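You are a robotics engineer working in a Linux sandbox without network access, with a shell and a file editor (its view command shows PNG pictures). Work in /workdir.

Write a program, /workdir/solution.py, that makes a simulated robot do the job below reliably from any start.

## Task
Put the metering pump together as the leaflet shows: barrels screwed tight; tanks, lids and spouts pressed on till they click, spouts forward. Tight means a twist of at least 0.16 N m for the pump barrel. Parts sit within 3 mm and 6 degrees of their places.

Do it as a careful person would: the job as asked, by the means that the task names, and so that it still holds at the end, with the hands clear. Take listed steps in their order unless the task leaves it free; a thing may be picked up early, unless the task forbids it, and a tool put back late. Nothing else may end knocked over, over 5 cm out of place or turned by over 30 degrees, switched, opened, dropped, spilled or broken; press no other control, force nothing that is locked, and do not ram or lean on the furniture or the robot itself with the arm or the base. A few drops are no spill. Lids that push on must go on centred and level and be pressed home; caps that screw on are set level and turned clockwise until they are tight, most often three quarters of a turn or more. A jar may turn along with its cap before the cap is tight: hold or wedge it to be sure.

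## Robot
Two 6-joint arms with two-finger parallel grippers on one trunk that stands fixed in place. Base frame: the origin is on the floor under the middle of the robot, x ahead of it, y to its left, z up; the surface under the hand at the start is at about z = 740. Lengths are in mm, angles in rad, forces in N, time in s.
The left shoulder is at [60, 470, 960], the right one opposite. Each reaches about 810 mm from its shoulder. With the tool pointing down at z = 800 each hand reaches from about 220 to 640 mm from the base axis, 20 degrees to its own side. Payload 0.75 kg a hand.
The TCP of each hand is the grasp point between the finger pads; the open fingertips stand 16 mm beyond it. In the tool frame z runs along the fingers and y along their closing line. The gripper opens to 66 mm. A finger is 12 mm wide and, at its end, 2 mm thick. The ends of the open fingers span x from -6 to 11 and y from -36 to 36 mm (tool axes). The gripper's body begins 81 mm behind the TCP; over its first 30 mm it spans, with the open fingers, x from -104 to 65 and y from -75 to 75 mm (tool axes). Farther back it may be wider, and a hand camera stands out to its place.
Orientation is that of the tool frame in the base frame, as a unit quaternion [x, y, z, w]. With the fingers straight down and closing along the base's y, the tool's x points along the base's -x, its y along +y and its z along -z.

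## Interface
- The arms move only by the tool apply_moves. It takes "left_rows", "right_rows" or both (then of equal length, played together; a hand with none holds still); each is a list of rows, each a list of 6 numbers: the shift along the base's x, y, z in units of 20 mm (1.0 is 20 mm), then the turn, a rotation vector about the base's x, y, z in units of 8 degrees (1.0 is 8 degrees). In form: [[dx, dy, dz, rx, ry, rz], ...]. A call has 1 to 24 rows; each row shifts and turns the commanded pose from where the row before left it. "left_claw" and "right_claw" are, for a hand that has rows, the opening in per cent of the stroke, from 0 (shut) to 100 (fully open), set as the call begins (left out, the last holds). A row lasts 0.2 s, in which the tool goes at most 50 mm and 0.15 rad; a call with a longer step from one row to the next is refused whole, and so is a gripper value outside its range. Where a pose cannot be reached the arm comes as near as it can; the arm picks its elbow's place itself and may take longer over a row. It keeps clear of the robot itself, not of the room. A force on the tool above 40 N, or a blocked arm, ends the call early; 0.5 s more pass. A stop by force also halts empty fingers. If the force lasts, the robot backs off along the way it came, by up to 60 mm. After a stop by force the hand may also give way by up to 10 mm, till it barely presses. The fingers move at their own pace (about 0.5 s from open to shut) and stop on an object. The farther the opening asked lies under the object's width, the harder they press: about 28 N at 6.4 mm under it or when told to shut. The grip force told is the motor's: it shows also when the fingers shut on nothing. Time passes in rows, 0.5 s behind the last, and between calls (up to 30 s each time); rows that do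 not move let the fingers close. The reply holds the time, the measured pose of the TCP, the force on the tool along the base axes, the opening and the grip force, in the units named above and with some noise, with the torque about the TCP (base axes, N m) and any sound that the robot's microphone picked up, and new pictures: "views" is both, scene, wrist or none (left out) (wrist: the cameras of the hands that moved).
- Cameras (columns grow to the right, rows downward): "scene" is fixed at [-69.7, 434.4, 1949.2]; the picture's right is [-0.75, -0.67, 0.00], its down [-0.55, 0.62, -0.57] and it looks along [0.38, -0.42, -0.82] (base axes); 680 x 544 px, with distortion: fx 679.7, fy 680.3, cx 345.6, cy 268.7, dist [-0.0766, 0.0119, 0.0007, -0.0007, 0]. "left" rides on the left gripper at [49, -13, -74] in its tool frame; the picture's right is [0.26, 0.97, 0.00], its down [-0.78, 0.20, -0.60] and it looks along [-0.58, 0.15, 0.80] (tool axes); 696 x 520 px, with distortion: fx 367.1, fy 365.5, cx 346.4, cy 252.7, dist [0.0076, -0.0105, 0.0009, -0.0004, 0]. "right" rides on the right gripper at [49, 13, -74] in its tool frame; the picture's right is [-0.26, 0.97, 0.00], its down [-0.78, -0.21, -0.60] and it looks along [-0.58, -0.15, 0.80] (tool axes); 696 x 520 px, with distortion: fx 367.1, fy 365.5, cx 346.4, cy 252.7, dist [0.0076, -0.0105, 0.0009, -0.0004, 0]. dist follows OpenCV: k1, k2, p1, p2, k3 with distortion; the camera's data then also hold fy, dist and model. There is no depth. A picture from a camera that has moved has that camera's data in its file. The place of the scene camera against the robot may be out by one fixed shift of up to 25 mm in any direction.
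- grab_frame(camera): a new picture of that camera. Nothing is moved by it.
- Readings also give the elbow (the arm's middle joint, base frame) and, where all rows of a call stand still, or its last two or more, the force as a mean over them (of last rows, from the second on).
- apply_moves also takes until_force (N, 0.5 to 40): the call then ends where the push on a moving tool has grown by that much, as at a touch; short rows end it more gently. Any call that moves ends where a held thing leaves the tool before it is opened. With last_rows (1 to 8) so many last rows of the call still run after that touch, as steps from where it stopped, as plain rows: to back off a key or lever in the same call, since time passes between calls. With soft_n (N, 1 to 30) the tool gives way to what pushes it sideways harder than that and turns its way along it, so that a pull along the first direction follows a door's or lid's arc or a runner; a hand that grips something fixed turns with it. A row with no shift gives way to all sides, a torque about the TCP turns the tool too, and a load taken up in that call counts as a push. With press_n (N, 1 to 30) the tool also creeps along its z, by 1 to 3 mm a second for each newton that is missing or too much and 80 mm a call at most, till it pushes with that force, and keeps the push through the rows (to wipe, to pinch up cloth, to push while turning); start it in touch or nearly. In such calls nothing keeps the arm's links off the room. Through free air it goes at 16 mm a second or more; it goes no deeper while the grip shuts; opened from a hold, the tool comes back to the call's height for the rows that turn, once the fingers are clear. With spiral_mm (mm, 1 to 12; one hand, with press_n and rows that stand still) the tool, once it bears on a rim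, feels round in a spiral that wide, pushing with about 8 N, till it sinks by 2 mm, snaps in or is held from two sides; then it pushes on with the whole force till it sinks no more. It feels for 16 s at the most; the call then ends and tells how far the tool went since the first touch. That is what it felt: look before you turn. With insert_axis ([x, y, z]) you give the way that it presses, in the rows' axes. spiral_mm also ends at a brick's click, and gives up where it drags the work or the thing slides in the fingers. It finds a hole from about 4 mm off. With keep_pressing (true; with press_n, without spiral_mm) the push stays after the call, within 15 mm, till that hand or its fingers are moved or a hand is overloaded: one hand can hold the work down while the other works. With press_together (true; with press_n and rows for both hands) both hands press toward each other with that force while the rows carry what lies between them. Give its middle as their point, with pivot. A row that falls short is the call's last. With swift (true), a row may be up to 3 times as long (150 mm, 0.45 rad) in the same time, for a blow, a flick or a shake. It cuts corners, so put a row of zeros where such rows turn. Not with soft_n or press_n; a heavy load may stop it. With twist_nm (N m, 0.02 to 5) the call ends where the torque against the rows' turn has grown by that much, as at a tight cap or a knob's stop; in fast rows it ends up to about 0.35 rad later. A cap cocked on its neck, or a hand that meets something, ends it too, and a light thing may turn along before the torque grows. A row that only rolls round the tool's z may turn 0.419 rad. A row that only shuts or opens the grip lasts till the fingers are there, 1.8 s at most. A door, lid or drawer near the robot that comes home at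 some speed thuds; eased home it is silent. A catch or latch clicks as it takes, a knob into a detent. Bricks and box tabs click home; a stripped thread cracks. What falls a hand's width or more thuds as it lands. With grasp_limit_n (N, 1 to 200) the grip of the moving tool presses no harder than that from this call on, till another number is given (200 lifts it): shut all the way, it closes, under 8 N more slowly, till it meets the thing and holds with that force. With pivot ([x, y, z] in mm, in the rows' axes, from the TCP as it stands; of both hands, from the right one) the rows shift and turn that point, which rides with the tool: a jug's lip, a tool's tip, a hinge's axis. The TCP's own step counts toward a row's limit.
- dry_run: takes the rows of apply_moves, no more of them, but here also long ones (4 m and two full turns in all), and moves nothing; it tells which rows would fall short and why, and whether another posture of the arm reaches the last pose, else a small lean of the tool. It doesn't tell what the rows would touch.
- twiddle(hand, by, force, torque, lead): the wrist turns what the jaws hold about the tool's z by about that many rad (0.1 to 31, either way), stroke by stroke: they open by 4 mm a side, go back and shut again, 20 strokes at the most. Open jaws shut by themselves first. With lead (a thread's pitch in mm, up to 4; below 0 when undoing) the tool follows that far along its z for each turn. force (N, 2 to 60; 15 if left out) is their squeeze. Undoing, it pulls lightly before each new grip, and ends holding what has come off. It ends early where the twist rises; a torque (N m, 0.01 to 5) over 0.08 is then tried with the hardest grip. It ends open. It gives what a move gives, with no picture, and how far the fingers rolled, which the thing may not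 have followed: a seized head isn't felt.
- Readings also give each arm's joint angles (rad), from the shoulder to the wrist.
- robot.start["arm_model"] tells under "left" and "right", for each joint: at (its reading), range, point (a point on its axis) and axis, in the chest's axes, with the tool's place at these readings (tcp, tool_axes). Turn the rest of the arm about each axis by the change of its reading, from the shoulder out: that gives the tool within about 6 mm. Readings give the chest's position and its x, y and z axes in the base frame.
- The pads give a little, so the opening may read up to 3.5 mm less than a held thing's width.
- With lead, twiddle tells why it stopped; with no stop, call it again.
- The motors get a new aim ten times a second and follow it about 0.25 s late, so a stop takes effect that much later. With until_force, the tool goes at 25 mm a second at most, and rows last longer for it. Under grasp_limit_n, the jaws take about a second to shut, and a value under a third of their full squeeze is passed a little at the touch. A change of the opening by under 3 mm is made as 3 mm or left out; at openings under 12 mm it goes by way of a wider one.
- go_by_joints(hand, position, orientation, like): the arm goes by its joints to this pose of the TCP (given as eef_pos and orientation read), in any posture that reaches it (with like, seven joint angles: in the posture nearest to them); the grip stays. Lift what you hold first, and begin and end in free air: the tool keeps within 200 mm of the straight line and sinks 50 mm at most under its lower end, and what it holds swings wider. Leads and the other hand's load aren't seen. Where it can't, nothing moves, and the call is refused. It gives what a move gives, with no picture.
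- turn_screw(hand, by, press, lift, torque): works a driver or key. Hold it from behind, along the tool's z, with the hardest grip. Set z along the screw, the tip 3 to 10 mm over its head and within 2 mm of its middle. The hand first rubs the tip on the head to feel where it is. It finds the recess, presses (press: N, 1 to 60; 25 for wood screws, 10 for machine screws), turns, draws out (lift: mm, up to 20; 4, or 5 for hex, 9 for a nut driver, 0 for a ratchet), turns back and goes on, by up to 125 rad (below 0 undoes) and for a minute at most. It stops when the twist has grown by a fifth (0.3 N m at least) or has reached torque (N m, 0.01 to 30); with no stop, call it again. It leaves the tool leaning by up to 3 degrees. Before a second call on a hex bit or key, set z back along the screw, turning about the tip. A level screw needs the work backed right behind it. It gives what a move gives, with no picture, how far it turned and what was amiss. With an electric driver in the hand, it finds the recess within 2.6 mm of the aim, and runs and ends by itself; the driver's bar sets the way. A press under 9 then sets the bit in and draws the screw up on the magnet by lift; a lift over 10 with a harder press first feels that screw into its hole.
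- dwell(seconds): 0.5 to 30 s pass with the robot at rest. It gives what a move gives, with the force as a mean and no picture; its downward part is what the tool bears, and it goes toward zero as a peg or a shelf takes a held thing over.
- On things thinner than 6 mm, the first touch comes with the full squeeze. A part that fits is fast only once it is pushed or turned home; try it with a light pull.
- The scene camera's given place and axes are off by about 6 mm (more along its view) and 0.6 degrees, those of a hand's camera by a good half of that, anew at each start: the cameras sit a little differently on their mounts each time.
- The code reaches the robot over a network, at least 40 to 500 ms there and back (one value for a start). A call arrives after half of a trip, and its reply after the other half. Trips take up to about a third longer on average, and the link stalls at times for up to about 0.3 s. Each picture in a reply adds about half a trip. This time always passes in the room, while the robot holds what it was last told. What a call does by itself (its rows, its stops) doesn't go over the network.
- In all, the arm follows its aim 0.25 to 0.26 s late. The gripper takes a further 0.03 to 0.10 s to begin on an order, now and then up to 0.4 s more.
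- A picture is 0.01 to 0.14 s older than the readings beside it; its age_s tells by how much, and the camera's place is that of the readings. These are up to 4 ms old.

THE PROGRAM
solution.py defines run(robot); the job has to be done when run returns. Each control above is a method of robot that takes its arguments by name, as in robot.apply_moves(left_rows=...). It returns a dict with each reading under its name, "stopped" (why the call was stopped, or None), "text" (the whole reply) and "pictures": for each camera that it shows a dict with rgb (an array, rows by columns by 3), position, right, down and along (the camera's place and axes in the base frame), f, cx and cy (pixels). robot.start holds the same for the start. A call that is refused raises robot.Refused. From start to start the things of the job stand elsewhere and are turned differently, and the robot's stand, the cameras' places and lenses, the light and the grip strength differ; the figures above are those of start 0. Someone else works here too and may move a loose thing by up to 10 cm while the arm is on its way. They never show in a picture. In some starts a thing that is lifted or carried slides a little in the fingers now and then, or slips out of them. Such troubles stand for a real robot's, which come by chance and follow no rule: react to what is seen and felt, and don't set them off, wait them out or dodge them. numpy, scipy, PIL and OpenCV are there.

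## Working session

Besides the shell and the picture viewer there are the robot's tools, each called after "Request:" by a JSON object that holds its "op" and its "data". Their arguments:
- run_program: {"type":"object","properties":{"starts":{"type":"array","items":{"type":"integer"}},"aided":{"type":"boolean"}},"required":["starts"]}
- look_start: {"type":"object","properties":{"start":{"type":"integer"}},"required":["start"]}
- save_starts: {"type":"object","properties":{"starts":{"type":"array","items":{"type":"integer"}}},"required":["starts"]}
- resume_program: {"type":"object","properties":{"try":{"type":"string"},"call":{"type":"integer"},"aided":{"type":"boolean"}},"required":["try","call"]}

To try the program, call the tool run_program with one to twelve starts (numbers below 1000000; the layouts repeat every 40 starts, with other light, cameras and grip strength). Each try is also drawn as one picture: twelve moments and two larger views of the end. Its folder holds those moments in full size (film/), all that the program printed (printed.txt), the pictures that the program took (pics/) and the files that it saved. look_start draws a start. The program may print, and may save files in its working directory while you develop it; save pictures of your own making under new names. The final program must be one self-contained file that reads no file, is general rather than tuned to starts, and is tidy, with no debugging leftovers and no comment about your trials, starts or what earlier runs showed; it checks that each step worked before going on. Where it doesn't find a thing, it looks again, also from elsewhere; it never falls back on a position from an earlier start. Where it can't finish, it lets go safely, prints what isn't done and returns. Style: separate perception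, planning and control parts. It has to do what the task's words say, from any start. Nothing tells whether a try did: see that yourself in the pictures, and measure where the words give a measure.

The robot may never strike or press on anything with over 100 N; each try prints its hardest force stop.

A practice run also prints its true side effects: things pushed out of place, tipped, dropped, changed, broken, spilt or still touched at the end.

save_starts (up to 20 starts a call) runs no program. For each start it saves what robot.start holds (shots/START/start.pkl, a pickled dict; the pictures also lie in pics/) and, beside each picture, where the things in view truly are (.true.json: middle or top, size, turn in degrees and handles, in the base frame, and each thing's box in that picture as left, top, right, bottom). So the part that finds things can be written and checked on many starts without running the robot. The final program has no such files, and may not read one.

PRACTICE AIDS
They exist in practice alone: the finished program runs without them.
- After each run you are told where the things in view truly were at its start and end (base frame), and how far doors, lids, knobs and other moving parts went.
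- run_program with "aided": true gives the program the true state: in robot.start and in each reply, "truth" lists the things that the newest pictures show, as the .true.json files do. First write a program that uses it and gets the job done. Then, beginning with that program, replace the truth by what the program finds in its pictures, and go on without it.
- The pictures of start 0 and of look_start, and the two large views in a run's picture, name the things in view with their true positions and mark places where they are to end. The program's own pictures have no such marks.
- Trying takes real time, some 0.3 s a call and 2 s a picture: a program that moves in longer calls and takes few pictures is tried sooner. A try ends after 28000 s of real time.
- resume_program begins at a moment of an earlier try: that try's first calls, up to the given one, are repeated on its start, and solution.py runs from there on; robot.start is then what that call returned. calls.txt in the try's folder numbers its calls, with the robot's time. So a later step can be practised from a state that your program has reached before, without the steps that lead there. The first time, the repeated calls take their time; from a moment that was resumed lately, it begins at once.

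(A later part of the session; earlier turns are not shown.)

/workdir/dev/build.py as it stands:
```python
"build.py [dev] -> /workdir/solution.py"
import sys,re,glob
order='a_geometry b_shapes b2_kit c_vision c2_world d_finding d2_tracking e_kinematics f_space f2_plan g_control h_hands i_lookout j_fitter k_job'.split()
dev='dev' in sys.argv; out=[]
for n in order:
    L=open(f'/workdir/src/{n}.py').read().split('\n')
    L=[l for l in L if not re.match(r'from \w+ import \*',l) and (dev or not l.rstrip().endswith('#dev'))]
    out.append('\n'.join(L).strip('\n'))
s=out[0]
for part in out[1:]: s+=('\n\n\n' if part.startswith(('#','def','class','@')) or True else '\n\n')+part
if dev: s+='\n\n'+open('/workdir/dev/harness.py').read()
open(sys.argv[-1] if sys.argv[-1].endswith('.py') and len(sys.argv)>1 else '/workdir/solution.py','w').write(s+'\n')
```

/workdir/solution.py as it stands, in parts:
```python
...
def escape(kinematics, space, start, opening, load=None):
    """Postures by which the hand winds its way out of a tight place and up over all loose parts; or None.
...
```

Request:
{"op": "run_program", "data": {"starts": [146,150,151,152,153,154,155,156,157,158,159,160], "aided": true}}

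```text
start 146: the program ran to its end; ended at 1713 s after 937 calls; force stops 0; side effects: none; picture: runs/038_start146/film.png
truly, at the start (base frame, mm): strainer middle [490.0, -145.0, 767.0], turned 25.0 degrees; piston middle [370.0, -100.0, 795.0], turned 90.0 degrees; strainer middle [475.0, -287.0, 767.0], turned -123.0 degrees; piston middle [370.0, -160.0, 795.0], turned 90.0 degrees; yoke middle [513.0, 400.0, 770.0], turned 175.0 degrees; resin tank middle [507.0, 283.0, 797.0], turned 111.0 degrees; tank lid middle [619.0, 435.0, 759.0], turned -82.0 degrees; pump barrel middle [690.0, 288.0, 757.0], turned 89.0 degrees; spout middle [501.0, 501.0, 785.0], turned -112.0 degrees; hardener tank middle [426.0, -275.0, 797.0], turned -177.0 degrees; tank lid middle [512.0, -230.0, 759.0], turned -152.0 degrees; pump barrel middle [518.0, -53.0, 779.0], turned 120.0 degrees; spout middle [389.0, 416.0, 785.0], turned 48.0 degrees; pump base middle [435.0, 100.0, 770.0], turned -90.0 degrees; green carrying board middle [470.0, 100.0, 751.0], turned -90.0 degrees
truly, at the end (base frame, mm): piston middle [417.0, 145.0, 836.0], turned 105.0 degrees; piston middle [417.0, 55.0, 836.0], turned 46.0 degrees; yoke middle [417.0, 99.0, 885.0], turned 90.0 degrees; resin tank middle [487.0, 145.0, 828.0], turned 97.0 degrees; tank lid middle [487.0, 145.0, 878.0], turned -112.0 degrees; pump barrel middle [417.0, 145.0, 809.0], turned 37.0 degrees; spout middle [346.0, 121.0, 815.0], turned -90.0 degrees; hardener tank middle [487.0, 55.0, 828.0], turned 108.0 degrees; tank lid middle [487.0, 55.0, 878.0], turned 163.0 degrees; pump barrel middle [417.0, 55.0, 809.0], turned 150.0 degrees; spout middle [346.0, 80.0, 815.0], turned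 -90.0 degrees
The metering pump is assembled.

start 150: the program ran to its end; ended at 2225 s after 1133 calls; force stops 0; side effects: none; picture: runs/038_start150/film.png
truly, at the start (base frame, mm): strainer middle [702.0, -192.0, 757.0], turned -42.0 degrees; piston middle [420.0, -150.0, 795.0], turned 90.0 degrees; strainer middle [454.0, -289.0, 767.0], turned -163.0 degrees; piston middle [420.0, -210.0, 795.0], turned 90.0 degrees; yoke middle [520.0, 380.0, 770.0], turned -90.0 degrees; resin tank middle [552.0, 250.0, 797.0], turned -95.0 degrees; tank lid middle [601.0, 423.0, 759.0], turned -4.0 degrees; pump barrel middle [451.0, 223.0, 779.0], turned 52.0 degrees; spout middle [414.0, 420.0, 785.0], turned -90.0 degrees; hardener tank middle [491.0, -95.0, 797.0], turned -85.0 degrees; tank lid middle [531.0, -332.0, 759.0], turned -118.0 degrees; pump barrel middle [640.0, -165.0, 779.0], turned -123.0 degrees; spout middle [678.0, 418.0, 785.0], turned 81.0 degrees; pump base middle [485.0, 50.0, 770.0], turned -90.0 degrees; green carrying board middle [520.0, 50.0, 751.0], turned -90.0 degrees
truly, at the end (base frame, mm): piston middle [468.0, 95.0, 836.0], turned -15.0 degrees; piston middle [467.0, 5.0, 836.0], turned 60.0 degrees; yoke middle [468.0, 50.0, 885.0], turned -90.0 degrees; resin tank middle [538.0, 95.0, 828.0], turned -95.0 degrees; tank lid middle [538.0, 95.0, 878.0], turned -50.0 degrees; pump barrel middle [468.0, 95.0, 809.0], turned 51.0 degrees; spout middle [397.0, 70.0, 815.0], turned -88.0 degrees; hardener tank middle [537.0, 5.0, 828.0], turned -114.0 degrees; tank lid middle [537.0, 5.0, 878.0], turned -164.0 degrees; pump barrel middle [467.0, 5.0, 809.0], turned -80.0 degrees; spout middle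 [397.0, 29.0, 815.0], turned -90.0 degrees
Setback: the strainer is no longer where it was.
The metering pump is assembled.

start 151: the program ran to its end; ended at 2143 s after 1090 calls; force stops 0; side effects: none; picture: runs/038_start151/film.png
truly, at the start (base frame, mm): strainer middle [472.0, -274.0, 767.0], turned 52.0 degrees; piston middle [420.0, -150.0, 795.0], turned 90.0 degrees; strainer middle [538.0, -335.0, 767.0], turned 98.0 degrees; piston middle [420.0, -210.0, 795.0], turned 90.0 degrees; yoke middle [520.0, 380.0, 770.0], turned -90.0 degrees; resin tank middle [633.0, 238.0, 797.0], turned 5.0 degrees; tank lid middle [455.0, 293.0, 759.0], turned 99.0 degrees; pump barrel middle [447.0, 223.0, 779.0], turned 97.0 degrees; spout middle [448.0, 435.0, 785.0], turned -113.0 degrees; hardener tank middle [601.0, -325.0, 797.0], turned -155.0 degrees; tank lid middle [608.0, -116.0, 759.0], turned -139.0 degrees; pump barrel middle [689.0, -152.0, 779.0], turned -99.0 degrees; spout middle [622.0, 299.0, 785.0], turned 76.0 degrees; pump base middle [485.0, 50.0, 770.0], turned -90.0 degrees; green carrying board middle [520.0, 50.0, 751.0], turned -90.0 degrees
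truly, at the end (base frame, mm): piston middle [468.0, 95.0, 836.0], turned -170.0 degrees; piston middle [468.0, 5.0, 836.0], turned 150.0 degrees; yoke middle [468.0, 50.0, 885.0], turned -90.0 degrees; resin tank middle [538.0, 95.0, 828.0], turned -24.0 degrees; tank lid middle [538.0, 95.0, 878.0], turned 145.0 degrees; pump barrel middle [468.0, 95.0, 809.0], turned 113.0 degrees; spout middle [397.0, 70.0, 815.0], turned -90.0 degrees; hardener tank middle [538.0, 5.0, 828.0], turned -80.0 degrees; tank lid middle [538.0, 5.0, 878.0], turned -153.0 degrees; pump barrel middle [468.0, 5.0, 809.0], turned -74.0 degrees; spout middle [397.0, 29.0, 815.0], turned -90.0 degrees
The metering pump is assembled.

start 152: the program ran to its end; ended at 1904 s after 1037 calls; force stops 0; side effects: none; picture: runs/038_start152/film.png
truly, at the start (base frame, mm): strainer middle [613.0, -263.0, 767.0], turned -149.0 degrees; piston middle [370.0, -100.0, 795.0], turned 90.0 degrees; strainer middle [550.0, -77.0, 767.0], turned 21.0 degrees; piston middle [370.0, -160.0, 795.0], turned 90.0 degrees; yoke middle [460.0, 485.0, 770.0], turned 82.0 degrees; resin tank middle [593.0, 313.0, 797.0], turned -176.0 degrees; tank lid middle [616.0, 443.0, 759.0], turned 163.0 degrees; pump barrel middle [350.0, 302.0, 779.0], turned 133.0 degrees; spout middle [471.0, 373.0, 785.0], turned -37.0 degrees; hardener tank middle [629.0, -206.0, 797.0], turned -1.0 degrees; tank lid middle [541.0, -248.0, 759.0], turned 132.0 degrees; pump barrel middle [581.0, -121.0, 779.0], turned 141.0 degrees; spout middle [350.0, 423.0, 785.0], turned -107.0 degrees; pump base middle [435.0, 100.0, 770.0], turned -90.0 degrees; green carrying board middle [470.0,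 100.0, 751.0], turned -90.0 degrees
truly, at the end (base frame, mm): piston middle [417.0, 145.0, 836.0], turned 105.0 degrees; piston middle [417.0, 55.0, 836.0], turned 60.0 degrees; yoke middle [418.0, 101.0, 885.0], turned 90.0 degrees; resin tank middle [487.0, 145.0, 828.0], turned 169.0 degrees; tank lid middle [487.0, 145.0, 878.0], turned 118.0 degrees; pump barrel middle [417.0, 145.0, 809.0], turned 149.0 degrees; spout middle [346.0, 80.0, 815.0], turned -90.0 degrees; hardener tank middle [487.0, 55.0, 828.0], turned 44.0 degrees; tank lid middle [487.0, 55.0, 878.0], turned 72.0 degrees; pump barrel middle [417.0, 55.0, 809.0], turned -175.0 degrees; spout middle [346.0, 120.0, 815.0], turned -90.0 degrees
Setback: the strainer is no longer where it was.
The metering pump is assembled.

start 153: the program ran to its end; ended at 2111 s after 1089 calls; force stops 0; side effects: none; picture: runs/038_start153/film.png
truly, at the start (base frame, mm): strainer middle [463.0, -144.0, 767.0], turned -131.0 degrees; piston middle [420.0, -200.0, 795.0], turned 90.0 degrees; strainer middle [557.0, -328.0, 767.0], turned 165.0 degrees; piston middle [420.0, -260.0, 795.0], turned 90.0 degrees; yoke middle [679.0, 270.0, 770.0], turned -96.0 degrees; resin tank middle [605.0, 192.0, 797.0], turned -87.0 degrees; tank lid middle [590.0, 397.0, 759.0], turned -71.0 degrees; pump barrel middle [683.0, 170.0, 779.0], turned 64.0 degrees; spout middle [418.0, 384.0, 785.0], turned -45.0 degrees; hardener tank middle [546.0, -258.0, 797.0], turned -74.0 degrees; tank lid middle [605.0, -384.0, 759.0], turned -164.0 degrees; pump barrel middle [514.0, -133.0, 779.0], turned -83.0 degrees; spout middle [502.0, 370.0, 785.0], turned -89.0 degrees; pump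 base middle [485.0, 0.0, 770.0], turned -90.0 degrees; green carrying board middle [520.0, 0.0, 751.0], turned -90.0 degrees
truly, at the end (base frame, mm): piston middle [467.0, 45.0, 836.0], turned 45.0 degrees; piston middle [467.0, -45.0, 836.0], turned 90.0 degrees; yoke middle [468.0, 0.0, 885.0], turned -90.0 degrees; resin tank middle [537.0, 45.0, 827.0], turned -71.0 degrees; tank lid middle [537.0, 45.0, 878.0], turned -56.0 degrees; pump barrel middle [467.0, 45.0, 809.0], turned 108.0 degrees; spout middle [396.0, -20.0, 815.0], turned -91.0 degrees; hardener tank middle [537.0, -45.0, 828.0], turned -74.0 degrees; tank lid middle [537.0, -45.0, 878.0], turned -31.0 degrees; pump barrel middle [467.0, -45.0, 809.0], turned -54.0 degrees; spout middle [396.0, 21.0, 815.0], turned -92.0 degrees
Setback: the red lid is no longer where it was.
Setback: the blue lid has slid in the fingers.
Setback: the spout has slid in the fingers.
The metering pump is assembled.

start 154: the program ran to its end; ended at 1587 s after 847 calls; force stops 0; side effects: none; picture: runs/038_start154/film.png
truly, at the start (base frame, mm): strainer middle [617.0, -258.0, 767.0], turned -49.0 degrees; piston middle [370.0, -250.0, 795.0], turned 90.0 degrees; strainer middle [581.0, -327.0, 767.0], turned 71.0 degrees; piston middle [370.0, -310.0, 795.0], turned 90.0 degrees; yoke middle [470.0, 280.0, 770.0], turned -90.0 degrees; resin tank middle [633.0, 133.0, 797.0], turned 173.0 degrees; tank lid middle [567.0, 217.0, 759.0], turned 158.0 degrees; pump barrel middle [495.0, 136.0, 779.0], turned 17.0 degrees; spout middle [399.0, 302.0, 785.0], turned -52.0 degrees; hardener tank middle [489.0, -382.0, 797.0], turned 21.0 degrees; tank lid middle [580.0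, -441.0, 759.0], turned 169.0 degrees; pump barrel middle [592.0, -211.0, 779.0], turned 2.0 degrees; spout middle [396.0, 190.0, 785.0], turned 42.0 degrees; pump base middle [435.0, -50.0, 770.0], turned -90.0 degrees; green carrying board middle [470.0, -50.0, 751.0], turned -90.0 degrees
truly, at the end (base frame, mm): piston middle [417.0, -5.0, 836.0], turned 59.0 degrees; piston middle [417.0, -95.0, 836.0], turned 104.0 degrees; yoke middle [418.0, -50.0, 885.0], turned 90.0 degrees; resin tank middle [487.0, -5.0, 828.0], turned 159.0 degrees; tank lid middle [487.0, -5.0, 878.0], turned 112.0 degrees; pump barrel middle [417.0, -5.0, 809.0], turned 32.0 degrees; spout middle [346.0, -71.0, 815.0], turned -90.0 degrees; hardener tank middle [487.0, -95.0, 828.0], turned 51.0 degrees; tank lid middle [487.0, -95.0, 878.0], turned -146.0 degrees; pump barrel middle [417.0, -95.0, 809.0], turned 47.0 degrees; spout middle [346.0, -30.0, 815.0], turned -90.0 degrees
The metering pump is assembled.

start 155: the program ran to its end; ended at 2197 s after 1058 calls; force stops 0; side effects: none; picture: runs/038_start155/film.png
truly, at the start (base frame, mm): strainer middle [615.0, -238.0, 767.0], turned -141.0 degrees; piston middle [370.0, -100.0, 795.0], turned 90.0 degrees; strainer middle [459.0, -282.0, 767.0], turned 131.0 degrees; piston middle [370.0, -160.0, 795.0], turned 90.0 degrees; yoke middle [549.0, 497.0, 770.0], turned 26.0 degrees; resin tank middle [606.0, 309.0, 797.0], turned -70.0 degrees; tank lid middle [510.0, 406.0, 759.0], turned 76.0 degrees; pump barrel middle [486.0, 290.0, 779.0], turned -9.0 degrees; spout middle [431.0, 459.0, 785.0], turned -179.0 degrees; hardener tank middle [630.0, -69.0, 797.0], turned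 -148.0 degrees; tank lid middle [499.0, -117.0, 759.0], turned -155.0 degrees; pump barrel middle [425.0, -66.0, 779.0], turned 110.0 degrees; spout middle [436.0, 346.0, 785.0], turned -175.0 degrees; pump base middle [435.0, 100.0, 770.0], turned -90.0 degrees; green carrying board middle [470.0, 100.0, 751.0], turned -90.0 degrees
truly, at the end (base frame, mm): piston middle [418.0, 145.0, 836.0], turned 105.0 degrees; piston middle [418.0, 55.0, 836.0], turned 48.0 degrees; yoke middle [418.0, 101.0, 885.0], turned -90.0 degrees; resin tank middle [488.0, 145.0, 828.0], turned -99.0 degrees; tank lid middle [488.0, 145.0, 878.0], turned 46.0 degrees; pump barrel middle [418.0, 145.0, 809.0], turned 6.0 degrees; spout middle [347.0, 80.0, 815.0], turned -90.0 degrees; hardener tank middle [488.0, 55.0, 828.0], turned -118.0 degrees; tank lid middle [488.0, 55.0, 878.0], turned 176.0 degrees; pump barrel middle [418.0, 55.0, 809.0], turned 139.0 degrees; spout middle [347.0, 121.0, 815.0], turned -90.0 degrees
The metering pump is assembled.

start 156: the program ran to its end; ended at 2394 s after 1128 calls; force stops 0; side effects: none; picture: runs/038_start156/film.png
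truly, at the start (base frame, mm): strainer middle [518.0, -363.0, 767.0], turned -177.0 degrees; piston middle [420.0, -250.0, 795.0], turned 90.0 degrees; strainer middle [497.0, -329.0, 767.0], turned 51.0 degrees; piston middle [420.0, -310.0, 795.0], turned 90.0 degrees; yoke middle [520.0, 280.0, 770.0], turned -90.0 degrees; resin tank middle [646.0, 151.0, 797.0], turned -48.0 degrees; tank lid middle [610.0, 260.0, 759.0], turned 90.0 degrees; pump barrel middle [459.0, 126.0, 779.0], turned -169.0 degrees; spout middle [439.0, 236.0, 785.0], turned -60.0 degrees; hardener tank middle [674.0, -225.0, 797.0], turned -41.0 degrees; tank lid middle [642.0, -340.0, 759.0], turned 165.0 degrees; pump barrel middle [442.0, -204.0, 779.0], turned -133.0 degrees; spout middle [690.0, 297.0, 785.0], turned 105.0 degrees; pump base middle [485.0, -50.0, 770.0], turned -90.0 degrees; green carrying board middle [520.0, -50.0, 751.0], turned -90.0 degrees
truly, at the end (base frame, mm): piston middle [467.0, -4.0, 836.0], turned 46.0 degrees; piston middle [467.0, -94.0, 836.0], turned 101.0 degrees; yoke middle [467.0, -50.0, 885.0], turned -89.0 degrees; resin tank middle [537.0, -4.0, 827.0], turned -65.0 degrees; tank lid middle [537.0, -4.0, 878.0], turned 104.0 degrees; pump barrel middle [467.0, -4.0, 809.0], turned -180.0 degrees; spout middle [396.0, -70.0, 815.0], turned -90.0 degrees; hardener tank middle [537.0, -94.0, 828.0], turned -11.0 degrees; tank lid middle [537.0, -94.0, 878.0], turned 178.0 degrees; pump barrel middle [467.0, -94.0, 809.0], turned -99.0 degrees; spout middle [396.0, -29.0, 815.0], turned -90.0 degrees
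Setback: the left arm was stopped (stopped in row 8 (left hand): the held thing left the tool; the commanded pose is now the measured one).
Setback: the blue barrel slipped out of the fingers.
Setback: something is in the way to the hardener tank.
The metering pump is assembled.

start 157: the program ran to its end; ended at 1921 s after 889 calls; force stops 0; side effects: none; picture: runs/038_start157/film.png
truly, at the start (base frame, mm): strainer middle [478.0, -55.0, 767.0], turned 44.0 degrees; piston middle [370.0, -100.0, 795.0], turned 90.0 degrees; strainer middle [560.0, -70.0, 767.0], turned -103.0 degrees; piston middle [370.0, -160.0, 795.0], turned 90.0 degrees; yoke middle [482.0, 481.0, 770.0], turned 3.0 degrees; resin tank middle [551.0, 294.0, 797.0], turned 90.0 degrees; tank lid middle [618.0, 443.0, 759.0], turned -29.0 degrees; pump barrel middle [637.0, 312.0, 779.0], turned 101.0 degrees; spout middle [492.0, 395.0, 785.0], turned -18.0 degrees; hardener tank middle [435.0, -75.0, 797.0], turned -2.0 degrees; tank lid middle [486.0, -184.0, 759.0], turned -125.0 degrees; pump barrel middle [536.0, -249.0, 779.0], turned -107.0 degrees; spout middle [429.0, 372.0, 785.0], turned -106.0 degrees; pump base middle [435.0, 100.0, 770.0], turned -90.0 degrees; green carrying board middle [470.0, 100.0, 751.0], turned -90.0 degrees
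truly, at the end (base frame, mm): piston middle [417.0, 145.0, 836.0], turned 134.0 degrees; piston middle [417.0, 55.0, 836.0], turned 59.0 degrees; yoke middle [417.0, 100.0, 885.0], turned -90.0 degrees; resin tank middle [487.0, 145.0, 828.0], turned 74.0 degrees; tank lid middle [487.0, 145.0, 878.0], turned -59.0 degrees; pump barrel middle [417.0, 145.0, 809.0], turned 161.0 degrees; spout middle [346.0, 80.0, 815.0], turned -90.0 degrees; hardener tank middle [487.0, 55.0, 828.0], turned 42.0 degrees; tank lid middle [487.0, 55.0, 878.0], turned 145.0 degrees; pump barrel middle [417.0, 55.0, 809.0], turned -77.0 degrees; spout middle [346.0, 120.0, 815.0], turned -89.0 degrees
The metering pump is assembled.

start 158: the program ran to its end; ended at 2044 s after 1066 calls; force stops 0; side effects: none; picture: runs/038_start158/film.png
truly, at the start (base frame, mm): strainer middle [647.0, -315.0, 757.0], turned -63.0 degrees; piston middle [370.0, -300.0, 795.0], turned 90.0 degrees; strainer middle [389.0, -265.0, 767.0], turned -164.0 degrees; piston middle [370.0, -360.0, 795.0], turned 90.0 degrees; yoke middle [470.0, 230.0, 770.0], turned -90.0 degrees; resin tank middle [560.0, 110.0, 797.0], turned -90.0 degrees; tank lid middle [597.0, 240.0, 759.0], turned -179.0 degrees; pump barrel middle [465.0, 100.0, 779.0], turned 90.0 degrees; spout middle [509.0, 127.0, 785.0], turned 0.0 degrees; hardener tank middle [578.0, -282.0, 797.0], turned -121.0 degrees; tank lid middle [479.0, -354.0, 759.0], turned 3.0 degrees; pump barrel middle [689.0, -334.0, 755.0], turned -95.0 degrees; spout middle [569.0, 168.0, 785.0], turned 80.0 degrees; pump base middle [435.0, -100.0, 770.0], turned -90.0 degrees; green carrying board middle [470.0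, -100.0, 751.0], turned -90.0 degrees
truly, at the end (base frame, mm): piston middle [417.0, -54.0, 836.0], turned 102.0 degrees; piston middle [417.0, -144.0, 836.0], turned 122.0 degrees; yoke middle [418.0, -100.0, 885.0], turned -90.0 degrees; resin tank middle [487.0, -55.0, 828.0], turned -74.0 degrees; tank lid middle [487.0, -55.0, 878.0], turned -148.0 degrees; pump barrel middle [417.0, -55.0, 809.0], turned 105.0 degrees; spout middle [346.0, -121.0, 815.0], turned -88.0 degrees; hardener tank middle [487.0, -145.0, 828.0], turned -106.0 degrees; tank lid middle [487.0, -145.0, 878.0], turned 18.0 degrees; pump barrel middle [417.0, -145.0, 809.0], turned 24.0 degrees; spout middle [346.0, -79.0, 815.0], turned -90.0 degrees; teal t-shirt middle [707.0, 569.0, 786.0], its own corners (two of the hem, then the upper outer ends) [[712.0, 596.0, 786.0], [614.0, 558.0, 741.0], [690.0, 595.0, 741.0], [780.0, 449.0, 741.0]], the middle of its top edge [695.0, 540.0, 747.0], 12% lying open
Setback: the blue lid is no longer where it was.
The metering pump is assembled.

start 159: the program ran to its end; ended at 1739 s after 935 calls; force stops 0; side effects: none; picture: runs/038_start159/film.png
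truly, at the start (base frame, mm): strainer middle [422.0, -308.0, 767.0], turned -130.0 degrees; piston middle [370.0, -300.0, 795.0], turned 90.0 degrees; strainer middle [471.0, -369.0, 767.0], turned 67.0 degrees; piston middle [370.0, -360.0, 795.0], turned 90.0 degrees; yoke middle [470.0, 230.0, 770.0], turned -90.0 degrees; resin tank middle [385.0, 76.0, 797.0], turned 64.0 degrees; tank lid middle [562.0, 297.0, 759.0], turned 49.0 degrees; pump barrel middle [477.0, 110.0, 779.0], turned -64.0 degrees; spout middle [364.0, 270.0, 785.0], turned -90.0 degrees; hardener tank middle [389.0, -248.0, 797.0], turned -177.0 degrees; tank lid middle [633.0, -343.0, 759.0], turned 23.0 degrees; pump barrel middle [440.0, -456.0, 779.0], turned -128.0 degrees; spout middle [560.0, 136.0, 785.0], turned -61.0 degrees; pump base middle [435.0, -100.0, 770.0], turned -90.0 degrees; green carrying board middle [470.0, -100.0, 751.0], turned -90.0 degrees
truly, at the end (base frame, mm): piston middle [417.0, -56.0, 836.0], turned 105.0 degrees; piston middle [417.0, -145.0, 836.0], turned 120.0 degrees; yoke middle [418.0, -101.0, 885.0], turned 90.0 degrees; resin tank middle [487.0, -56.0, 828.0], turned 48.0 degrees; tank lid middle [487.0, -56.0, 878.0], turned 79.0 degrees; pump barrel middle [417.0, -56.0, 809.0], turned -17.0 degrees; spout middle [346.0, -80.0, 815.0], turned -90.0 degrees; hardener tank middle [487.0, -146.0, 828.0], turned -162.0 degrees; tank lid middle [487.0, -146.0, 878.0], turned 38.0 degrees; pump barrel middle [417.0, -146.0, 809.0], turned -62.0 degrees; spout middle [346.0, -121.0, 815.0], turned -90.0 degrees; teal t-shirt middle [707.0, 568.0, 786.0], its own corners (two of the hem, then the upper outer ends) [[712.0, 596.0, 786.0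], [614.0, 558.0, 741.0], [690.0, 594.0, 741.0], [780.0, 449.0, 741.0]], the middle of its top edge [695.0, 539.0, 747.0], 12% lying open
The metering pump is assembled.

start 160: the program ran to its end; ended at 1844 s after 935 calls; force stops 0; side effects: none; picture: runs/038_start160/film.png
truly, at the start (base frame, mm): strainer middle [618.0, -241.0, 767.0], turned 28.0 degrees; piston middle [370.0, -300.0, 795.0], turned 90.0 degrees; strainer middle [398.0, -365.0, 767.0], turned -117.0 degrees; piston middle [370.0, -360.0, 795.0], turned 90.0 degrees; yoke middle [627.0, 259.0, 770.0], turned -88.0 degrees; resin tank middle [359.0, 94.0, 797.0], turned -57.0 degrees; tank lid middle [477.0, 271.0, 759.0], turned -86.0 degrees; pump barrel middle [549.0, 74.0, 779.0], turned 82.0 degrees; spout middle [576.0, 142.0, 785.0], turned 19.0 degrees; hardener tank middle [587.0, -306.0, 797.0], turned -26.0 degrees; tank lid middle [507.0, -469.0, 759.0], turned 149.0 degrees; pump barrel middle [473.0, -349.0, 779.0], turned -134.0 degrees; spout middle [425.0, 187.0, 785.0], turned 144.0 degrees; pump base middle [435.0, -100.0, 770.0], turned -90.0 degrees; green carrying board middle [470.0, -100.0, 751.0], turned -90.0 degrees
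truly, at the end (base frame, mm): piston middle [417.0, -55.0, 836.0], turned 104.0 degrees; piston middle [417.0, -145.0, 836.0], turned 120.0 degrees; yoke middle [418.0, -100.0, 885.0], turned -90.0 degrees; resin tank middle [487.0, -55.0, 828.0], turned -72.0 degrees; tank lid middle [487.0, -55.0, 878.0], turned -11.0 degrees; pump barrel middle [417.0, -55.0, 809.0], turned 97.0 degrees; spout middle [346.0, -79.0, 815.0], turned -90.0 degrees; hardener tank middle [488.0, -145.0, 828.0], turned -11.0 degrees; tank lid middle [488.0, -145.0, 878.0], turned 179.0 degrees; pump barrel middle [418.0, -145.0, 809.0], turned -89.0 degrees; spout middle [346.0, -120.0, 815.0], turned -90.0 degrees; teal t-shirt middle [707.0, 569.0, 786.0], its own corners (two of the hem, then the upper outer ends) [[712.0, 596.0, 786.0], [614.0, 558.0, 741.0], [690.0, 595.0, 741.0], [780.0, 449.0, 741.0]], the middle of its top edge [695.0, 540.0, 747.0], 12% lying open
Setback: the yoke is no longer where it was.
Setback: a place is out of the left arm's reach.
Setback: the spout has slid in the fingers.
The metering pump is assembled.
```

```bash
cd /workdir; cat dev/t_tight.py; timeout 500 python dev/t_tight.py 038 2>&1 | cut -c1-220
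```

```text
import sys,glob,re,pickle; sys.path.insert(0,'/workdir/dev')
from rec import *
for d in sorted(glob.glob('/workdir/runs/'+sys.argv[1]+'*')):
    B=np.array(pickle.load(open(d+'/B.pkl','rb'))); C=load(d+'/calls.pkl'); L=open(d+'/log.txt').read().split('\n')
    segs=[]; 
    for l in L:
        m=re.match(r'\[(\d+)\] ===== (\w+) barrel.*',l)
        if m: segs.append([m[2],re.findall(r"\('(\w+)', (-?\d+)",l)[-1],[]])
        elif '=====' in l: segs.append([None,None,[]])
        m=re.match(r'\[(\d+)\]\s+turn (-?\d+) torque (\S+)',l)
        if m: segs[-1][2].append((int(m[1]),int(m[2]),m[3]))
        m=re.match(r'\[(\d+)\]\s+(stroke stopped|regrip stopped)',l)
        if m: segs[-1][2].append((int(m[1]),2000,m[2].upper()))
    for col,gr,ev in segs:
        if not ev: continue
        side=1 if col=='blue' else -1; o=[]
        for k,(n,a,t) in enumerate(ev):
            if a<980: continue
            o.append(f'{t}' if a==2000 else f'{a}:{t}')
            for c in C[n+1:(ev[k+1][0] if k+1<len(ev) else n+4)]:
                tr=[x for x in c[2].get('truth') or [] if x['name']=='pump barrel' and abs(x['centre'][1]-B[1]-45*side)<12 and abs(x['centre'][0]-B[0]+18)<12]
                if c[2]['pictures'] and tr: o.append(f"<{tr[0]['yaw']:.0f}>"); break
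        print(d[-8:].split('t')[-1],col,gr[0][0]+gr[1],' '.join(o).replace(':0.',':.'),flush=True)
146 red r20 995:-0.05 1025:.00 1035:-0.00 <-161> 1065:.12 1085:.37 <150> 1105:.18 <150> 1125:.11 1145:.34 <150>
146 blue l55 995:.05 1025:.07 1055:.16 <63> 1085:.15 <37> 1105:.10 1125:.14 <37> 1145:-0.06 1165:.08 1182:.29 <37>
150 red r20 995:.07 1025:-0.00 1055:-0.01 1075:.26 <-78> 1095:.04 1115:.29 <-81> 1135:.15 <-81>
150 blue l0 985:.05 1015:.04 1035:.04 <101> 1065:.12 1085:.31 <53> 1105:.17 <51> 1125:.15 <51> 1145:.16 <51>
151 red r40 980:.00 1000:.10 1030:.03 1050:.08 <-44> 1080:.18 <-69> 1100:.13 <-74> 1120:.06 1140:.13 <-74>
151 blue l0 985:.05 1015:.03 1035:.08 <167> 1065:.09 1085:.21 <125> 1105:.50 <113> 1125:.51 <113> 1145:.61 <113>
152 red r20 995:-0.03 1025:.02 1055:.14 <-155> 1085:.35 <-175> 1105:.36 <-175> 1125:.39 <-175> 1145:.35 <-175>
152 blue l0 985:-0.00 1015:.08 1035:.03 <-164> 1065:.14 <168> 1085:.13 1105:.63 <149> 1125:.45 <149> 1145:.34 <149>
153 red r10 990:.01 1020:-0.02 1050:.01 1080:.47 <-54> 1100:.10 1120:.31 <-54> 1140:.13 1160:.28 <-54>
153 blue l35 1000:.14 1030:-0.07 1040:-0.02 <154> 1070:.09 1090:.27 <108> 1110:.15 <108> 1130:.19 <108>
154 blue l10 990:.09 1020:.03 1050:.03 1080:.19 <40> 1100:.17 <32> 1120:.17 <32> 1140:.11 1160:.40 <32>
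154 red r10 985:.05 1015:.06 1035:.10 <96> 1065:.07 1085:.36 <49> 1105:.51 <47> 1125:.53 <47> 1145:.51 <47>
155 red l20 985:-0.02 995:.03 1025:.14 <-159> 1055:-0.01 1082:.22 <144> 1102:.12 1122:.42 <139> 1142:.15 <139>
155 blue l0 985:.04 1015:.11 1035:.11 <57> 1065:.13 <27> 1085:.35 <13> 1105:.31 <6> 1125:.23 <6> 1145:.29 <6>
156 blue l30 995:-0.01 1025:-0.04 1055:.02 <-156> 1085:.31 <-180> 1105:.09 1125:.14 <-180> 1145:.08 1165:.06 1182:.12 <-180> 1202:.34 <-180> 1222:.13 1242:.06 1260:.14 <-180> 1280:.02 1300:.19 <-180>
156 red r0 985:.05 1015:.03 1035:.05 <-45> 1065:.05 1085:.22 <-85> 1105:.39 <-99> 1125:.40 <-99> 1145:.43 <-99>
157 red r20 1000:-0.10 1020:-0.03 <-13> 1050:-0.03 1080:.19 <-70> 1100:.43 <-77> 1120:.47 <-77> 1140:.44 <-77>
157 blue l10 985:-0.01 1015:.03 1035:.01 <-145> 1065:.16 <-174> 1085:.28 <167> 1105:.25 <164> 1125:.13 1145:.24 <161>
158 blue l20 1005:-0.09 1025:-0.05 <158> 1055:.13 1085:.26 <105> 1105:.01 1125:.20 <105> 1145:.07 1165:.22 <105>
158 red r50 995:.13 1025:.24 <87> 1055:.03 1082:.08 <38> 1102:.26 <24> 1122:.27 <24> 1142:.18 <24>
159 blue l20 985:-0.07 1015:-0.08 1020:-0.07 <31> 1050:.07 1080:.46 <-17> 1100:.36 <-17> 1120:.51 <-17> 1140:.48 <-17>
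159 red r0 985:.07 1015:.08 1035:.03 <-12> 1065:-0.01 1085:.35 <-60> 1105:.23 <-62> 1125:.29 <-62> 1145:.25 <-62>
160 blue l20 1005:-0.08 1025:-0.08 <147> 1055:.03 1085:.61 <97> 1105:.25 <97> 1125:.18 <97> 1145:.22 <97>
160 red r0 985:.06 1015:.05 1035:.13 <-39> 1065:.15 <-67> 1085:.39 <-86> 1105:.50 <-89> 1125:.46 <-89> 1145:.46 <-89>
```

```bash
cd /workdir; for s in 156 160; do echo "== $s"; grep -n -B12 -A6 "TROUBLE" runs/038_start$s/log.txt | grep -v settle | cut -c1-230 | head -90; done; grep -n "=====" runs/038_start146/log.txt | head -4 | cut -c1-250
```

```text
== 156
39-[108]    refit blue barrel 0.86 0.88 92 True [ 0.26 -0.5  -0.02 -0.27 -0.3  -0.01]
40-[108]    refit resin tank 0.78 0.87 110 True [ 0.18 -0.33 -0.48  0.03  0.33 -0.01]
41-[108]    refit yoke 0.81 0.95 276 True [-0.44 -0.88  0.68 -0.31 -0.19 -0.13]
42-[108]    refit spout 0.6 0.72 80 True [-0.11 -0.13 -0.05  0.11  0.24 -0.31]
43-[111]    refit blue barrel 0.79 0.81 159 True [ 0.9  -0.49 -0.16 -0.4  -0.54 -0.06]
44-[113]    reached [ 0.19  0.69 -1.5  -0.07 -0.11  0.1 ]
45-[115]    shut 31.5 32.5 33.4 [ 0.61 -0.1  -1.13 -0.21 -0.12  0.18]
46-[116]    standing 0.73 115 [ 0.24 -0.46 -0.08 -0.45  0.28 -0.01]
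47-[118]       TRUTH pump barrel [-27, 177, 51] foot 22.0 tilt 0 yaw -168
48-[118]    held 0.79 125 [-0.    0.03 -0.01 -0.02  0.04 -0.  ] | moved 0.79 125 [-0.    0.03 -0.01 -0.02  0.04 -0.  ]
49-[118]   -->  1 [-18.  45.  30.] 0.2
50-[118]    aside [-22.52 -38.96  34.5 ]
51:[119] TROUBLE the left arm was stopped (stopped in row 8 (left hand): the held thing left the tool; the commanded pose is now the measured one)
52-      t=378 real=545 cpu=73
53:[119] TROUBLE the blue barrel slipped out of the fingers
54-      t=378 real=545 cpu=73
55-[122]       TRUTH pump barrel [-15, 184, 29] foot 0.0 tilt 0 yaw -163
56-[128]   found blue barrel 0.89
57-[128] ===== blue barrel 1 0.9 [('left', 30, 32.5, [-15, 183, 0]), ('left', 30, 32.5, [-18, 45, 30])]
58-      t=403 real=571 cpu=75
59-[130]    refit blue barrel 0.88 0.9 92 True [ 0.33 -0.28 -0.02  0.09 -0.21  0.  ]
--
447-[627]     press 8 [ 1.43 -1.52  0.49] [-7.23  6.05 10.97] 
448-[628]     press 12 [ 1.61 -1.73  0.37] [-6.44  5.53 14.72] 
449-[629]     press 16 [ 1.96 -2.02  0.21] [-3.13  2.13 16.83] 
450-[630]     press 20 [ 2.12 -1.75 -0.1 ] [ 0.55 -0.41 19.4 ] 
451-[631]     press 24 [ 1.61 -1.05 -1.9 ] [-3.82  3.03 21.51] snap
452-[634] ===== hardener tank -1 0.4 [('right', 20, 44, [187, -176, -3]), ('right', 20, 44, [51, -44, 30])]
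453-      t=1383 real=1689 cpu=95
454-[639]       TRUTH resin tank [52, 46, 78] foot 30.0 tilt 0 yaw -65
455-[639]    refit hardener tank 0.74 0.8 143 True [-0.15  0.19 -0.67  0.4  -0.11 -0.01]
456-[639]    refit red lid 0.92 0.93 48 True [-0.16  0.26  0.15 -0.16  0.01  0.  ]
457-[642]    refit hardener tank 0.6 0.74 188 True [ 0.2   1.12 -1.39  0.59 -0.13 -0.07]
458-[645]    reached [ -6.36  -2.63 -16.86  -0.36   1.31  -0.04]
459:[646] TROUBLE something is in the way to the hardener tank
460-      t=1413 real=1714 cpu=96
461-[655]   found hardener tank 0.5
462-[663]   found hardener tank 0.41
463-[671]   found red lid 0.76
464-[671] ===== hardener tank -1 0.6 [('right', 30, 44, [188, -175, -2]), ('right', 30, 44, [51, -44, 30])]
465-      t=1485 real=1785 cpu=104
== 160
529-[719]     lower 4.4 [-0.14  0.14  4.66] [0.8 2.3 3.3] 
530-[720]     lower 2.4 [-0.09  0.07  1.95] [0.8 2.7 4.1] 
531-[721]     lower 0.4 [-0.13  0.02  1.16] [2.2 1.3 6.3] 
532-[722]     lower -1.6 [0.29 0.41 0.94] [ 1.9  1.9 11.9] 
533-[726]       TRUTH piston [-17, -45, 86] foot 41.0 tilt 0 yaw 120
534-[726]    refit red piston 0.4 0.52 27 True [-0.57 -0.19  0.53 -0.07  0.21  0.  ]
535-[726] ===== yoke 0 0.8 [('left', 35, 34, [190, 359, -1]), ('left', 35, 34, [-17, 0, 114])]
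536-      t=1396 real=1800 cpu=95
537-[729]    refit yoke 0.82 0.96 206 True [-0.05  0.84  0.15  0.05  0.35  0.  ]
538-[729]    refit spout 0.91 1.0 16 False [ 0.21  0.65 -0.03  0.   -0.09 -0.  ]
539-[732]       TRUTH yoke [104, 341, 20] foot 0.0 tilt 0 yaw -89
540-[732]    refit yoke 0.01 0.04 203 True [ 3.22  0.68  0.   -0.01  0.01 10.26]
541:[732] TROUBLE the yoke is no longer where it was
542-      t=1414 real=1815 cpu=96
543-[741]   found yoke 0.83
544-[741] ===== yoke 0 1.3 [('left', 35, 34, [102, 341, -2]), ('left', 35, 34, [-17, 0, 114])]
545-      t=1436 real=1844 cpu=103
546-[743]    refit yoke 0.78 0.96 251 True [-0.3  -0.4   0.39  0.14  0.6  -0.02]
547-[743]    refit spout 0.49 0.6 69 True [-0.22  0.77 -0.04 -0.    0.06  0.06]
--
550-[748]    reached [-0.27 -1.1  -0.67 -0.46 -0.08 -0.2 ]
551-[750]    shut 32.4 34 32.8 [ 0.92 -1.65 -0.44 -0.36 -0.33 -0.27]
552-[751]    standing 0.76 110 [ 0.09 -1.05 -0.12 -0.   -0.5   0.08]
553-[753]       TRUTH yoke [105, 340, 43] foot 23.0 tilt 0 yaw -90
554-[753]    held 0.81 124 [ 0.11 -0.18 -0.04 -0.12 -0.26 -0.07] | moved 0.81 127 [-0.55  0.54  0.3   1.4   1.48  0.75]
555-[753]   -->  0 [-17.28   0.2  114.58] 0.7
556-[753]    aside [ 0.  0. 71.]
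557-[756]       TRUTH yoke [-21, 2, 204] foot 182.0 tilt 6 yaw -89
558-[756]    held 0.56 84 [-0.81 -1.73 -1.85 -2.88  0.69  0.46] | moved 0.57 86 [-1.02 -1.32 -1.73 -2.37  1.39  0.75]
559-[756]    base 0.0 0 [0. 0. 0. 0. 0. 0.]
560-[756]    refit blue piston 0.0 0.0 0 False [0. 0. 0. 0. 0. 0.]
561-[756]    refit red piston 0.5 0.58 34 False [ 0.12 -0.12  0.    0.12 -0.01 -0.  ]
562:[756] TROUBLE a place is out of the left arm's reach
563-      t=1474 real=1885 cpu=109
564-[757]    held 0.56 84 [-0.76 -1.73 -1.86 -2.9   0.55  0.48] | moved 0.57 86 [-1.03 -1.34 -1.74 -2.39  1.39  0.74]
565-[757]   -->  0 [-17.14   0.24 114.74] 1.9
566-[757]    aside [37.83 34.91 42.  ]
567-[759]       TRUTH yoke [24, 35, 179] foot 156.0 tilt 5 yaw -89
568-[759]    held 0.43 68 [ 0.54 -3.08 -2.47 -4.77 -0.73  0.08] | moved 0.64 102 [-1.65 -0.53 -1.5  -1.3   3.02  1.25]
--
648-[845]    refit spout 0.65 0.77 127 True [ 0.24  0.4  -0.26 -0.11 -0.09  0.1 ]
649-[847]    reached [-2.5   1.37 -0.93  0.08  0.27 -0.2 ]
651-[850]    shut 19.1 20 32.8 [-0.53  0.02 -0.65 -0.12  0.07  0.25]
652-[851]    standing 0.57 53 [ 0.11 -0.21 -0.46  0.21  0.29 -0.48]
653-[853]       TRUTH spout [143, 243, 59] foot 25.0 tilt 0 yaw 19
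654-[853]    held 0.68 74 [-0.01  0.04  0.02 -0.02 -0.01 -0.03] | moved 0.68 74 [-0.01  0.04  0.01 -0.03 -0.03 -0.  ]
655-[853]   -->  None [-69. 240.   0.] 4.3
656-[856]       TRUTH spout [-75, 219, 68] foot 33.0 tilt 1 yaw -11
657-[856]    held 0.54 60 [ 0.03  0.11 -0.18  1.01 -0.19 -1.13] | moved 0.76 96 [ -0.     0.16  -0.1    1.15   0.03 -10.89]
658-[858]       TRUTH spout [-73, 219, 85] foot 49.0 tilt 1 yaw -11
659-[858]    held 0.55 61 [ 0.02  0.09 -0.06  0.17 -0.35 -1.63] | moved 0.78 98 [ -0.01   0.2   -0.06   1.24   0.1  -10.89]
660:[858] TROUBLE the spout has slid in the fingers
661-      t=1674 real=2153 cpu=145
662-[859]    held 0.77 97 [ 0.    0.02  0.    0.2   0.04 -0.09] | moved 0.78 98 [ 0.   -0.01 -0.02  0.06  0.03 -0.07]
663-[859]   -->  None [-69. 240.   0.] 4.5
664-[861]       TRUTH spout [-80, 223, 69] foot 34.0 tilt 0 yaw -30
665-[861]    held 0.66 84 [ 0.02  0.02  0.02  0.09 -0.08 -0.1 ] | moved 0.66 84 [ 0.02  0.02  0.02  0.09 -0.08 -0.1 ]
666-[864]     lower 3.6 [-0.38  1.73  1.69] [-1.   0.3  3. ] 
35:[91] ===== red barrel -1 0.5 [('right', 20, 28.5, [83, -153, 0]), ('right', 20, 28.5, [-18, -45, 30])]
139:[248] ===== blue barrel 1 13.6 [('left', 120, 32.5, [226, 187, 7]), ('left', 120, 32.5, [-55, 199, 18]), ('left', 50, 32.5, [-55, 199, 18]), ('left', 50, 32.5, [-18, 45, 29])]
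159:[283] ===== blue barrel 1 4.1 [('left', 55, 32.5, [-57, 200, 16]), ('left', 55, 32.5, [-18, 45, 29])]
248:[424] ===== strainer -1 1.4 [('right', 35, 12, [55, -245, 0]), ('right', 35, 12, [52, -45, 30])]
```

```bash
cd /workdir; python dev/build.py; sed -n 105,215p solution.py; python - <<'EOF'
import ast,re
s=open('/workdir/solution.py').read(); t=ast.parse(s)
names=set()
for n in ast.walk(t):
    if isinstance(n,(ast.FunctionDef,ast.ClassDef)): names.add(n.name)
for n in t.body:
    if isinstance(n,ast.Assign):
        for x in ast.walk(n.targets[0]):
            if isinstance(x,ast.Name): names.add(x.id)
    if isinstance(n,(ast.Import,ast.ImportFrom)):
        names|={a.asname or a.name for a in n.names}
print('unused:',[n for n in names if len(re.findall(r'\b'+re.escape(n)+r'\b',s))<2])
for f in ast.walk(t):
    if isinstance(f,ast.FunctionDef):
        st={x.id for x in ast.walk(f) if isinstance(x,ast.Name) and isinstance(x.ctx,ast.Store)}|{a.arg for a in f.args.args}
        ld={x.id for x in ast.walk(f) if isinstance(x,ast.Name) and isinstance(x.ctx,ast.Load)}
        u=st-ld-{'_','self'}
        if u: print(f.name,u)
EOF
```

```text
    return math.atan2(T[1, 0] - T[0, 1], T[0, 0] + T[1, 1])


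def ramp(x, low, high):
    return np.clip((x - low) / (high - low), 0, 1)


# =============================================================================================
# The kit: shapes of the parts and their places on the pump base (mm)
# =============================================================================================

GREEN, BLUE, RED, BRASS, WOOD, GREY, WHITE, BLACK, UNKNOWN, STEEL = range(10)


class Shape:
    """A union of cylinders (end, end, radius, material) and boxes (corner, corner, material)."""

    def __init__(self, rods=(), boxes=()):
        self.foot = np.array([r[0] for r in rods], float).reshape(-1, 3)
        span = np.array([r[1] for r in rods], float).reshape(-1, 3) - self.foot
        self.axis, self.length = unit(span), np.linalg.norm(span, axis=1)
        self.radius = np.array([r[2] for r in rods], float)
        self.low = np.array([b[0] for b in boxes], float).reshape(-1, 3)
        self.high = np.array([b[1] for b in boxes], float).reshape(-1, 3)
        self.material = np.array([piece[-1] for piece in (*rods, *boxes)])
        self._sample_edges()
        self._sample_surface()
        ends = np.array([self.edge_points.min(0), self.edge_points.max(0)])
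        self.centre, self.top = ends.mean(0), ends[1, 2]
        self.bound = np.linalg.norm(self.edge_points - self.centre, axis=1).max()

    def _sample_edges(self):
        """Points along the rims and box edges, and along the axes for the cylinders' flanks."""
        edges, flanks = [], []
        for k, (foot, axis, length, radius) in enumerate(
                zip(self.foot, self.axis, self.length, self.radius)):
            count = int(np.clip(radius * 4, 12, 72))
            angle = np.arange(count) * 2 * math.pi / count
            out = np.c_[np.cos(angle), np.sin(angle), np.zeros(count)] @ align(Z, axis).T
            gap = 2 * math.pi * radius / count
            for height in (0, length) if length > 0.5 else (length,):
                edges += [(foot + axis * height + o * radius, np.cross(axis, o) * gap, k) for o in out]
            count = int(length / 2)
            flanks += [(foot + axis * length * (i + 0.5) / count, axis * length / count, k)
                       for i in range(count)]
        for k, (low, high) in enumerate(zip(self.low, self.high), len(self.foot)):
            for along, a, b in itertools.product(range(3), (0, 1), (0, 1)):
                count = int(np.clip((high - low)[along] / 2.5, 1, 50))
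                step = np.eye(3)[along] * (high - low) / count
                start = low + np.roll([0, a, b], along) * (high - low)
                edges += [(start + step * (i + 0.5), step, k) for i in range(count)]
        self.edge_points, self.edge_steps, self.edge_pieces = map(np.array, zip(*edges))
        self.flanks = tuple(map(np.array, zip(*flanks))) if flanks else None

    def _sample_surface(self):
        """Points all over the cylinders and along the boxes' edges."""
        points = [self.edge_points[self.edge_pieces >= len(self.foot)]]
        for foot, axis, length, radius in zip(self.foot, self.axis, self.length, self.radius):
            rings = [(radius, height) for height in np.linspace(0, length, int(length / 6) + 2)]
            rings += itertools.product(np.arange(radius - 6, 0, -6), (0, length))
            for size, height in rings:
                angle = np.linspace(0, 2 * math.pi, int(size) + 5, endpoint=False)
                ring = np.c_[np.cos(angle), np.sin(angle), 0 * angle] * size
                points.append(foot + axis * height + ring @ align(Z, axis).T)
        points = np.vstack(points)
        self.surface = points[self.distance(points) > -0.5]

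    def edges(self, eye):
        """Points that may lie on an outline seen from the eye, their tangents and their pieces."""
        if self.flanks is None:
            return self.edge_points, self.edge_steps, self.edge_pieces
        centre, step, piece = self.flanks
        axis, radius = self.axis[piece], self.radius[piece, None]
        out = eye - centre
        out -= axis * (out * axis).sum(1, keepdims=True)
        ratio = np.minimum(radius / (np.linalg.norm(out, axis=1, keepdims=True) + 1e-9), 1)
        middle = centre + unit(out) * radius * ratio
        side = np.cross(axis, unit(out)) * radius * np.sqrt(1 - ratio ** 2)
        return (np.vstack([self.edge_points, middle + side, middle - side]),
                np.vstack([self.edge_steps, step, step]), np.r_[self.edge_pieces, piece, piece])

    def cast(self, eye, rays):
        """How far each unit ray goes to the shape (inf if it misses), and the piece that it hits."""
        start = eye - self.foot
        start_along = (start * self.axis).sum(1)
        ray_along = rays @ self.axis.T + 1e-12
        a = np.maximum(1 - ray_along ** 2, 1e-12)
        b = rays @ start.T - ray_along * start_along
        c = (start ** 2).sum(1) - start_along ** 2 - self.radius ** 2
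        root = np.sqrt(np.maximum(b * b - a * c, 0))
        caps = -start_along / ray_along, (self.length - start_along) / ray_along
        slabs = [(corner - eye) / (rays[:, None] + 1e-12) for corner in (self.low, self.high)]
        enter = np.hstack([np.maximum((-b - root) / a, np.minimum(*caps)), np.minimum(*slabs).max(2)])
        leave = np.hstack([np.minimum((-b + root) / a, np.maximum(*caps)), np.maximum(*slabs).min(2)])
        enter[(enter >= leave) | (enter < 0)] = np.inf
        return enter.min(1), enter.argmin(1)

    def distance(self, points):
        """Signed distance of each point from the shape."""
        start = points[:, None] - self.foot
        along = (start * self.axis).sum(2)
        rods = np.stack([np.sqrt(np.maximum((start ** 2).sum(2) - along ** 2, 0)) - self.radius,
                         np.abs(along - self.length / 2) - self.length / 2], 2)
        boxes = np.maximum(self.low - points[:, None], points[:, None] - self.high)
        return np.hstack([np.linalg.norm(np.maximum(d, 0), axis=2) + np.minimum(d.max(2), 0)
                          for d in (rods, boxes)]).min(1)


def stack(sections, at=(0, 0)):
    """Upright cylinders (bottom, top, radius, material) on one axis."""
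    return [((*at, bottom), (*at, top), radius, material) for bottom, top, radius, material in sections]
unused: []
```

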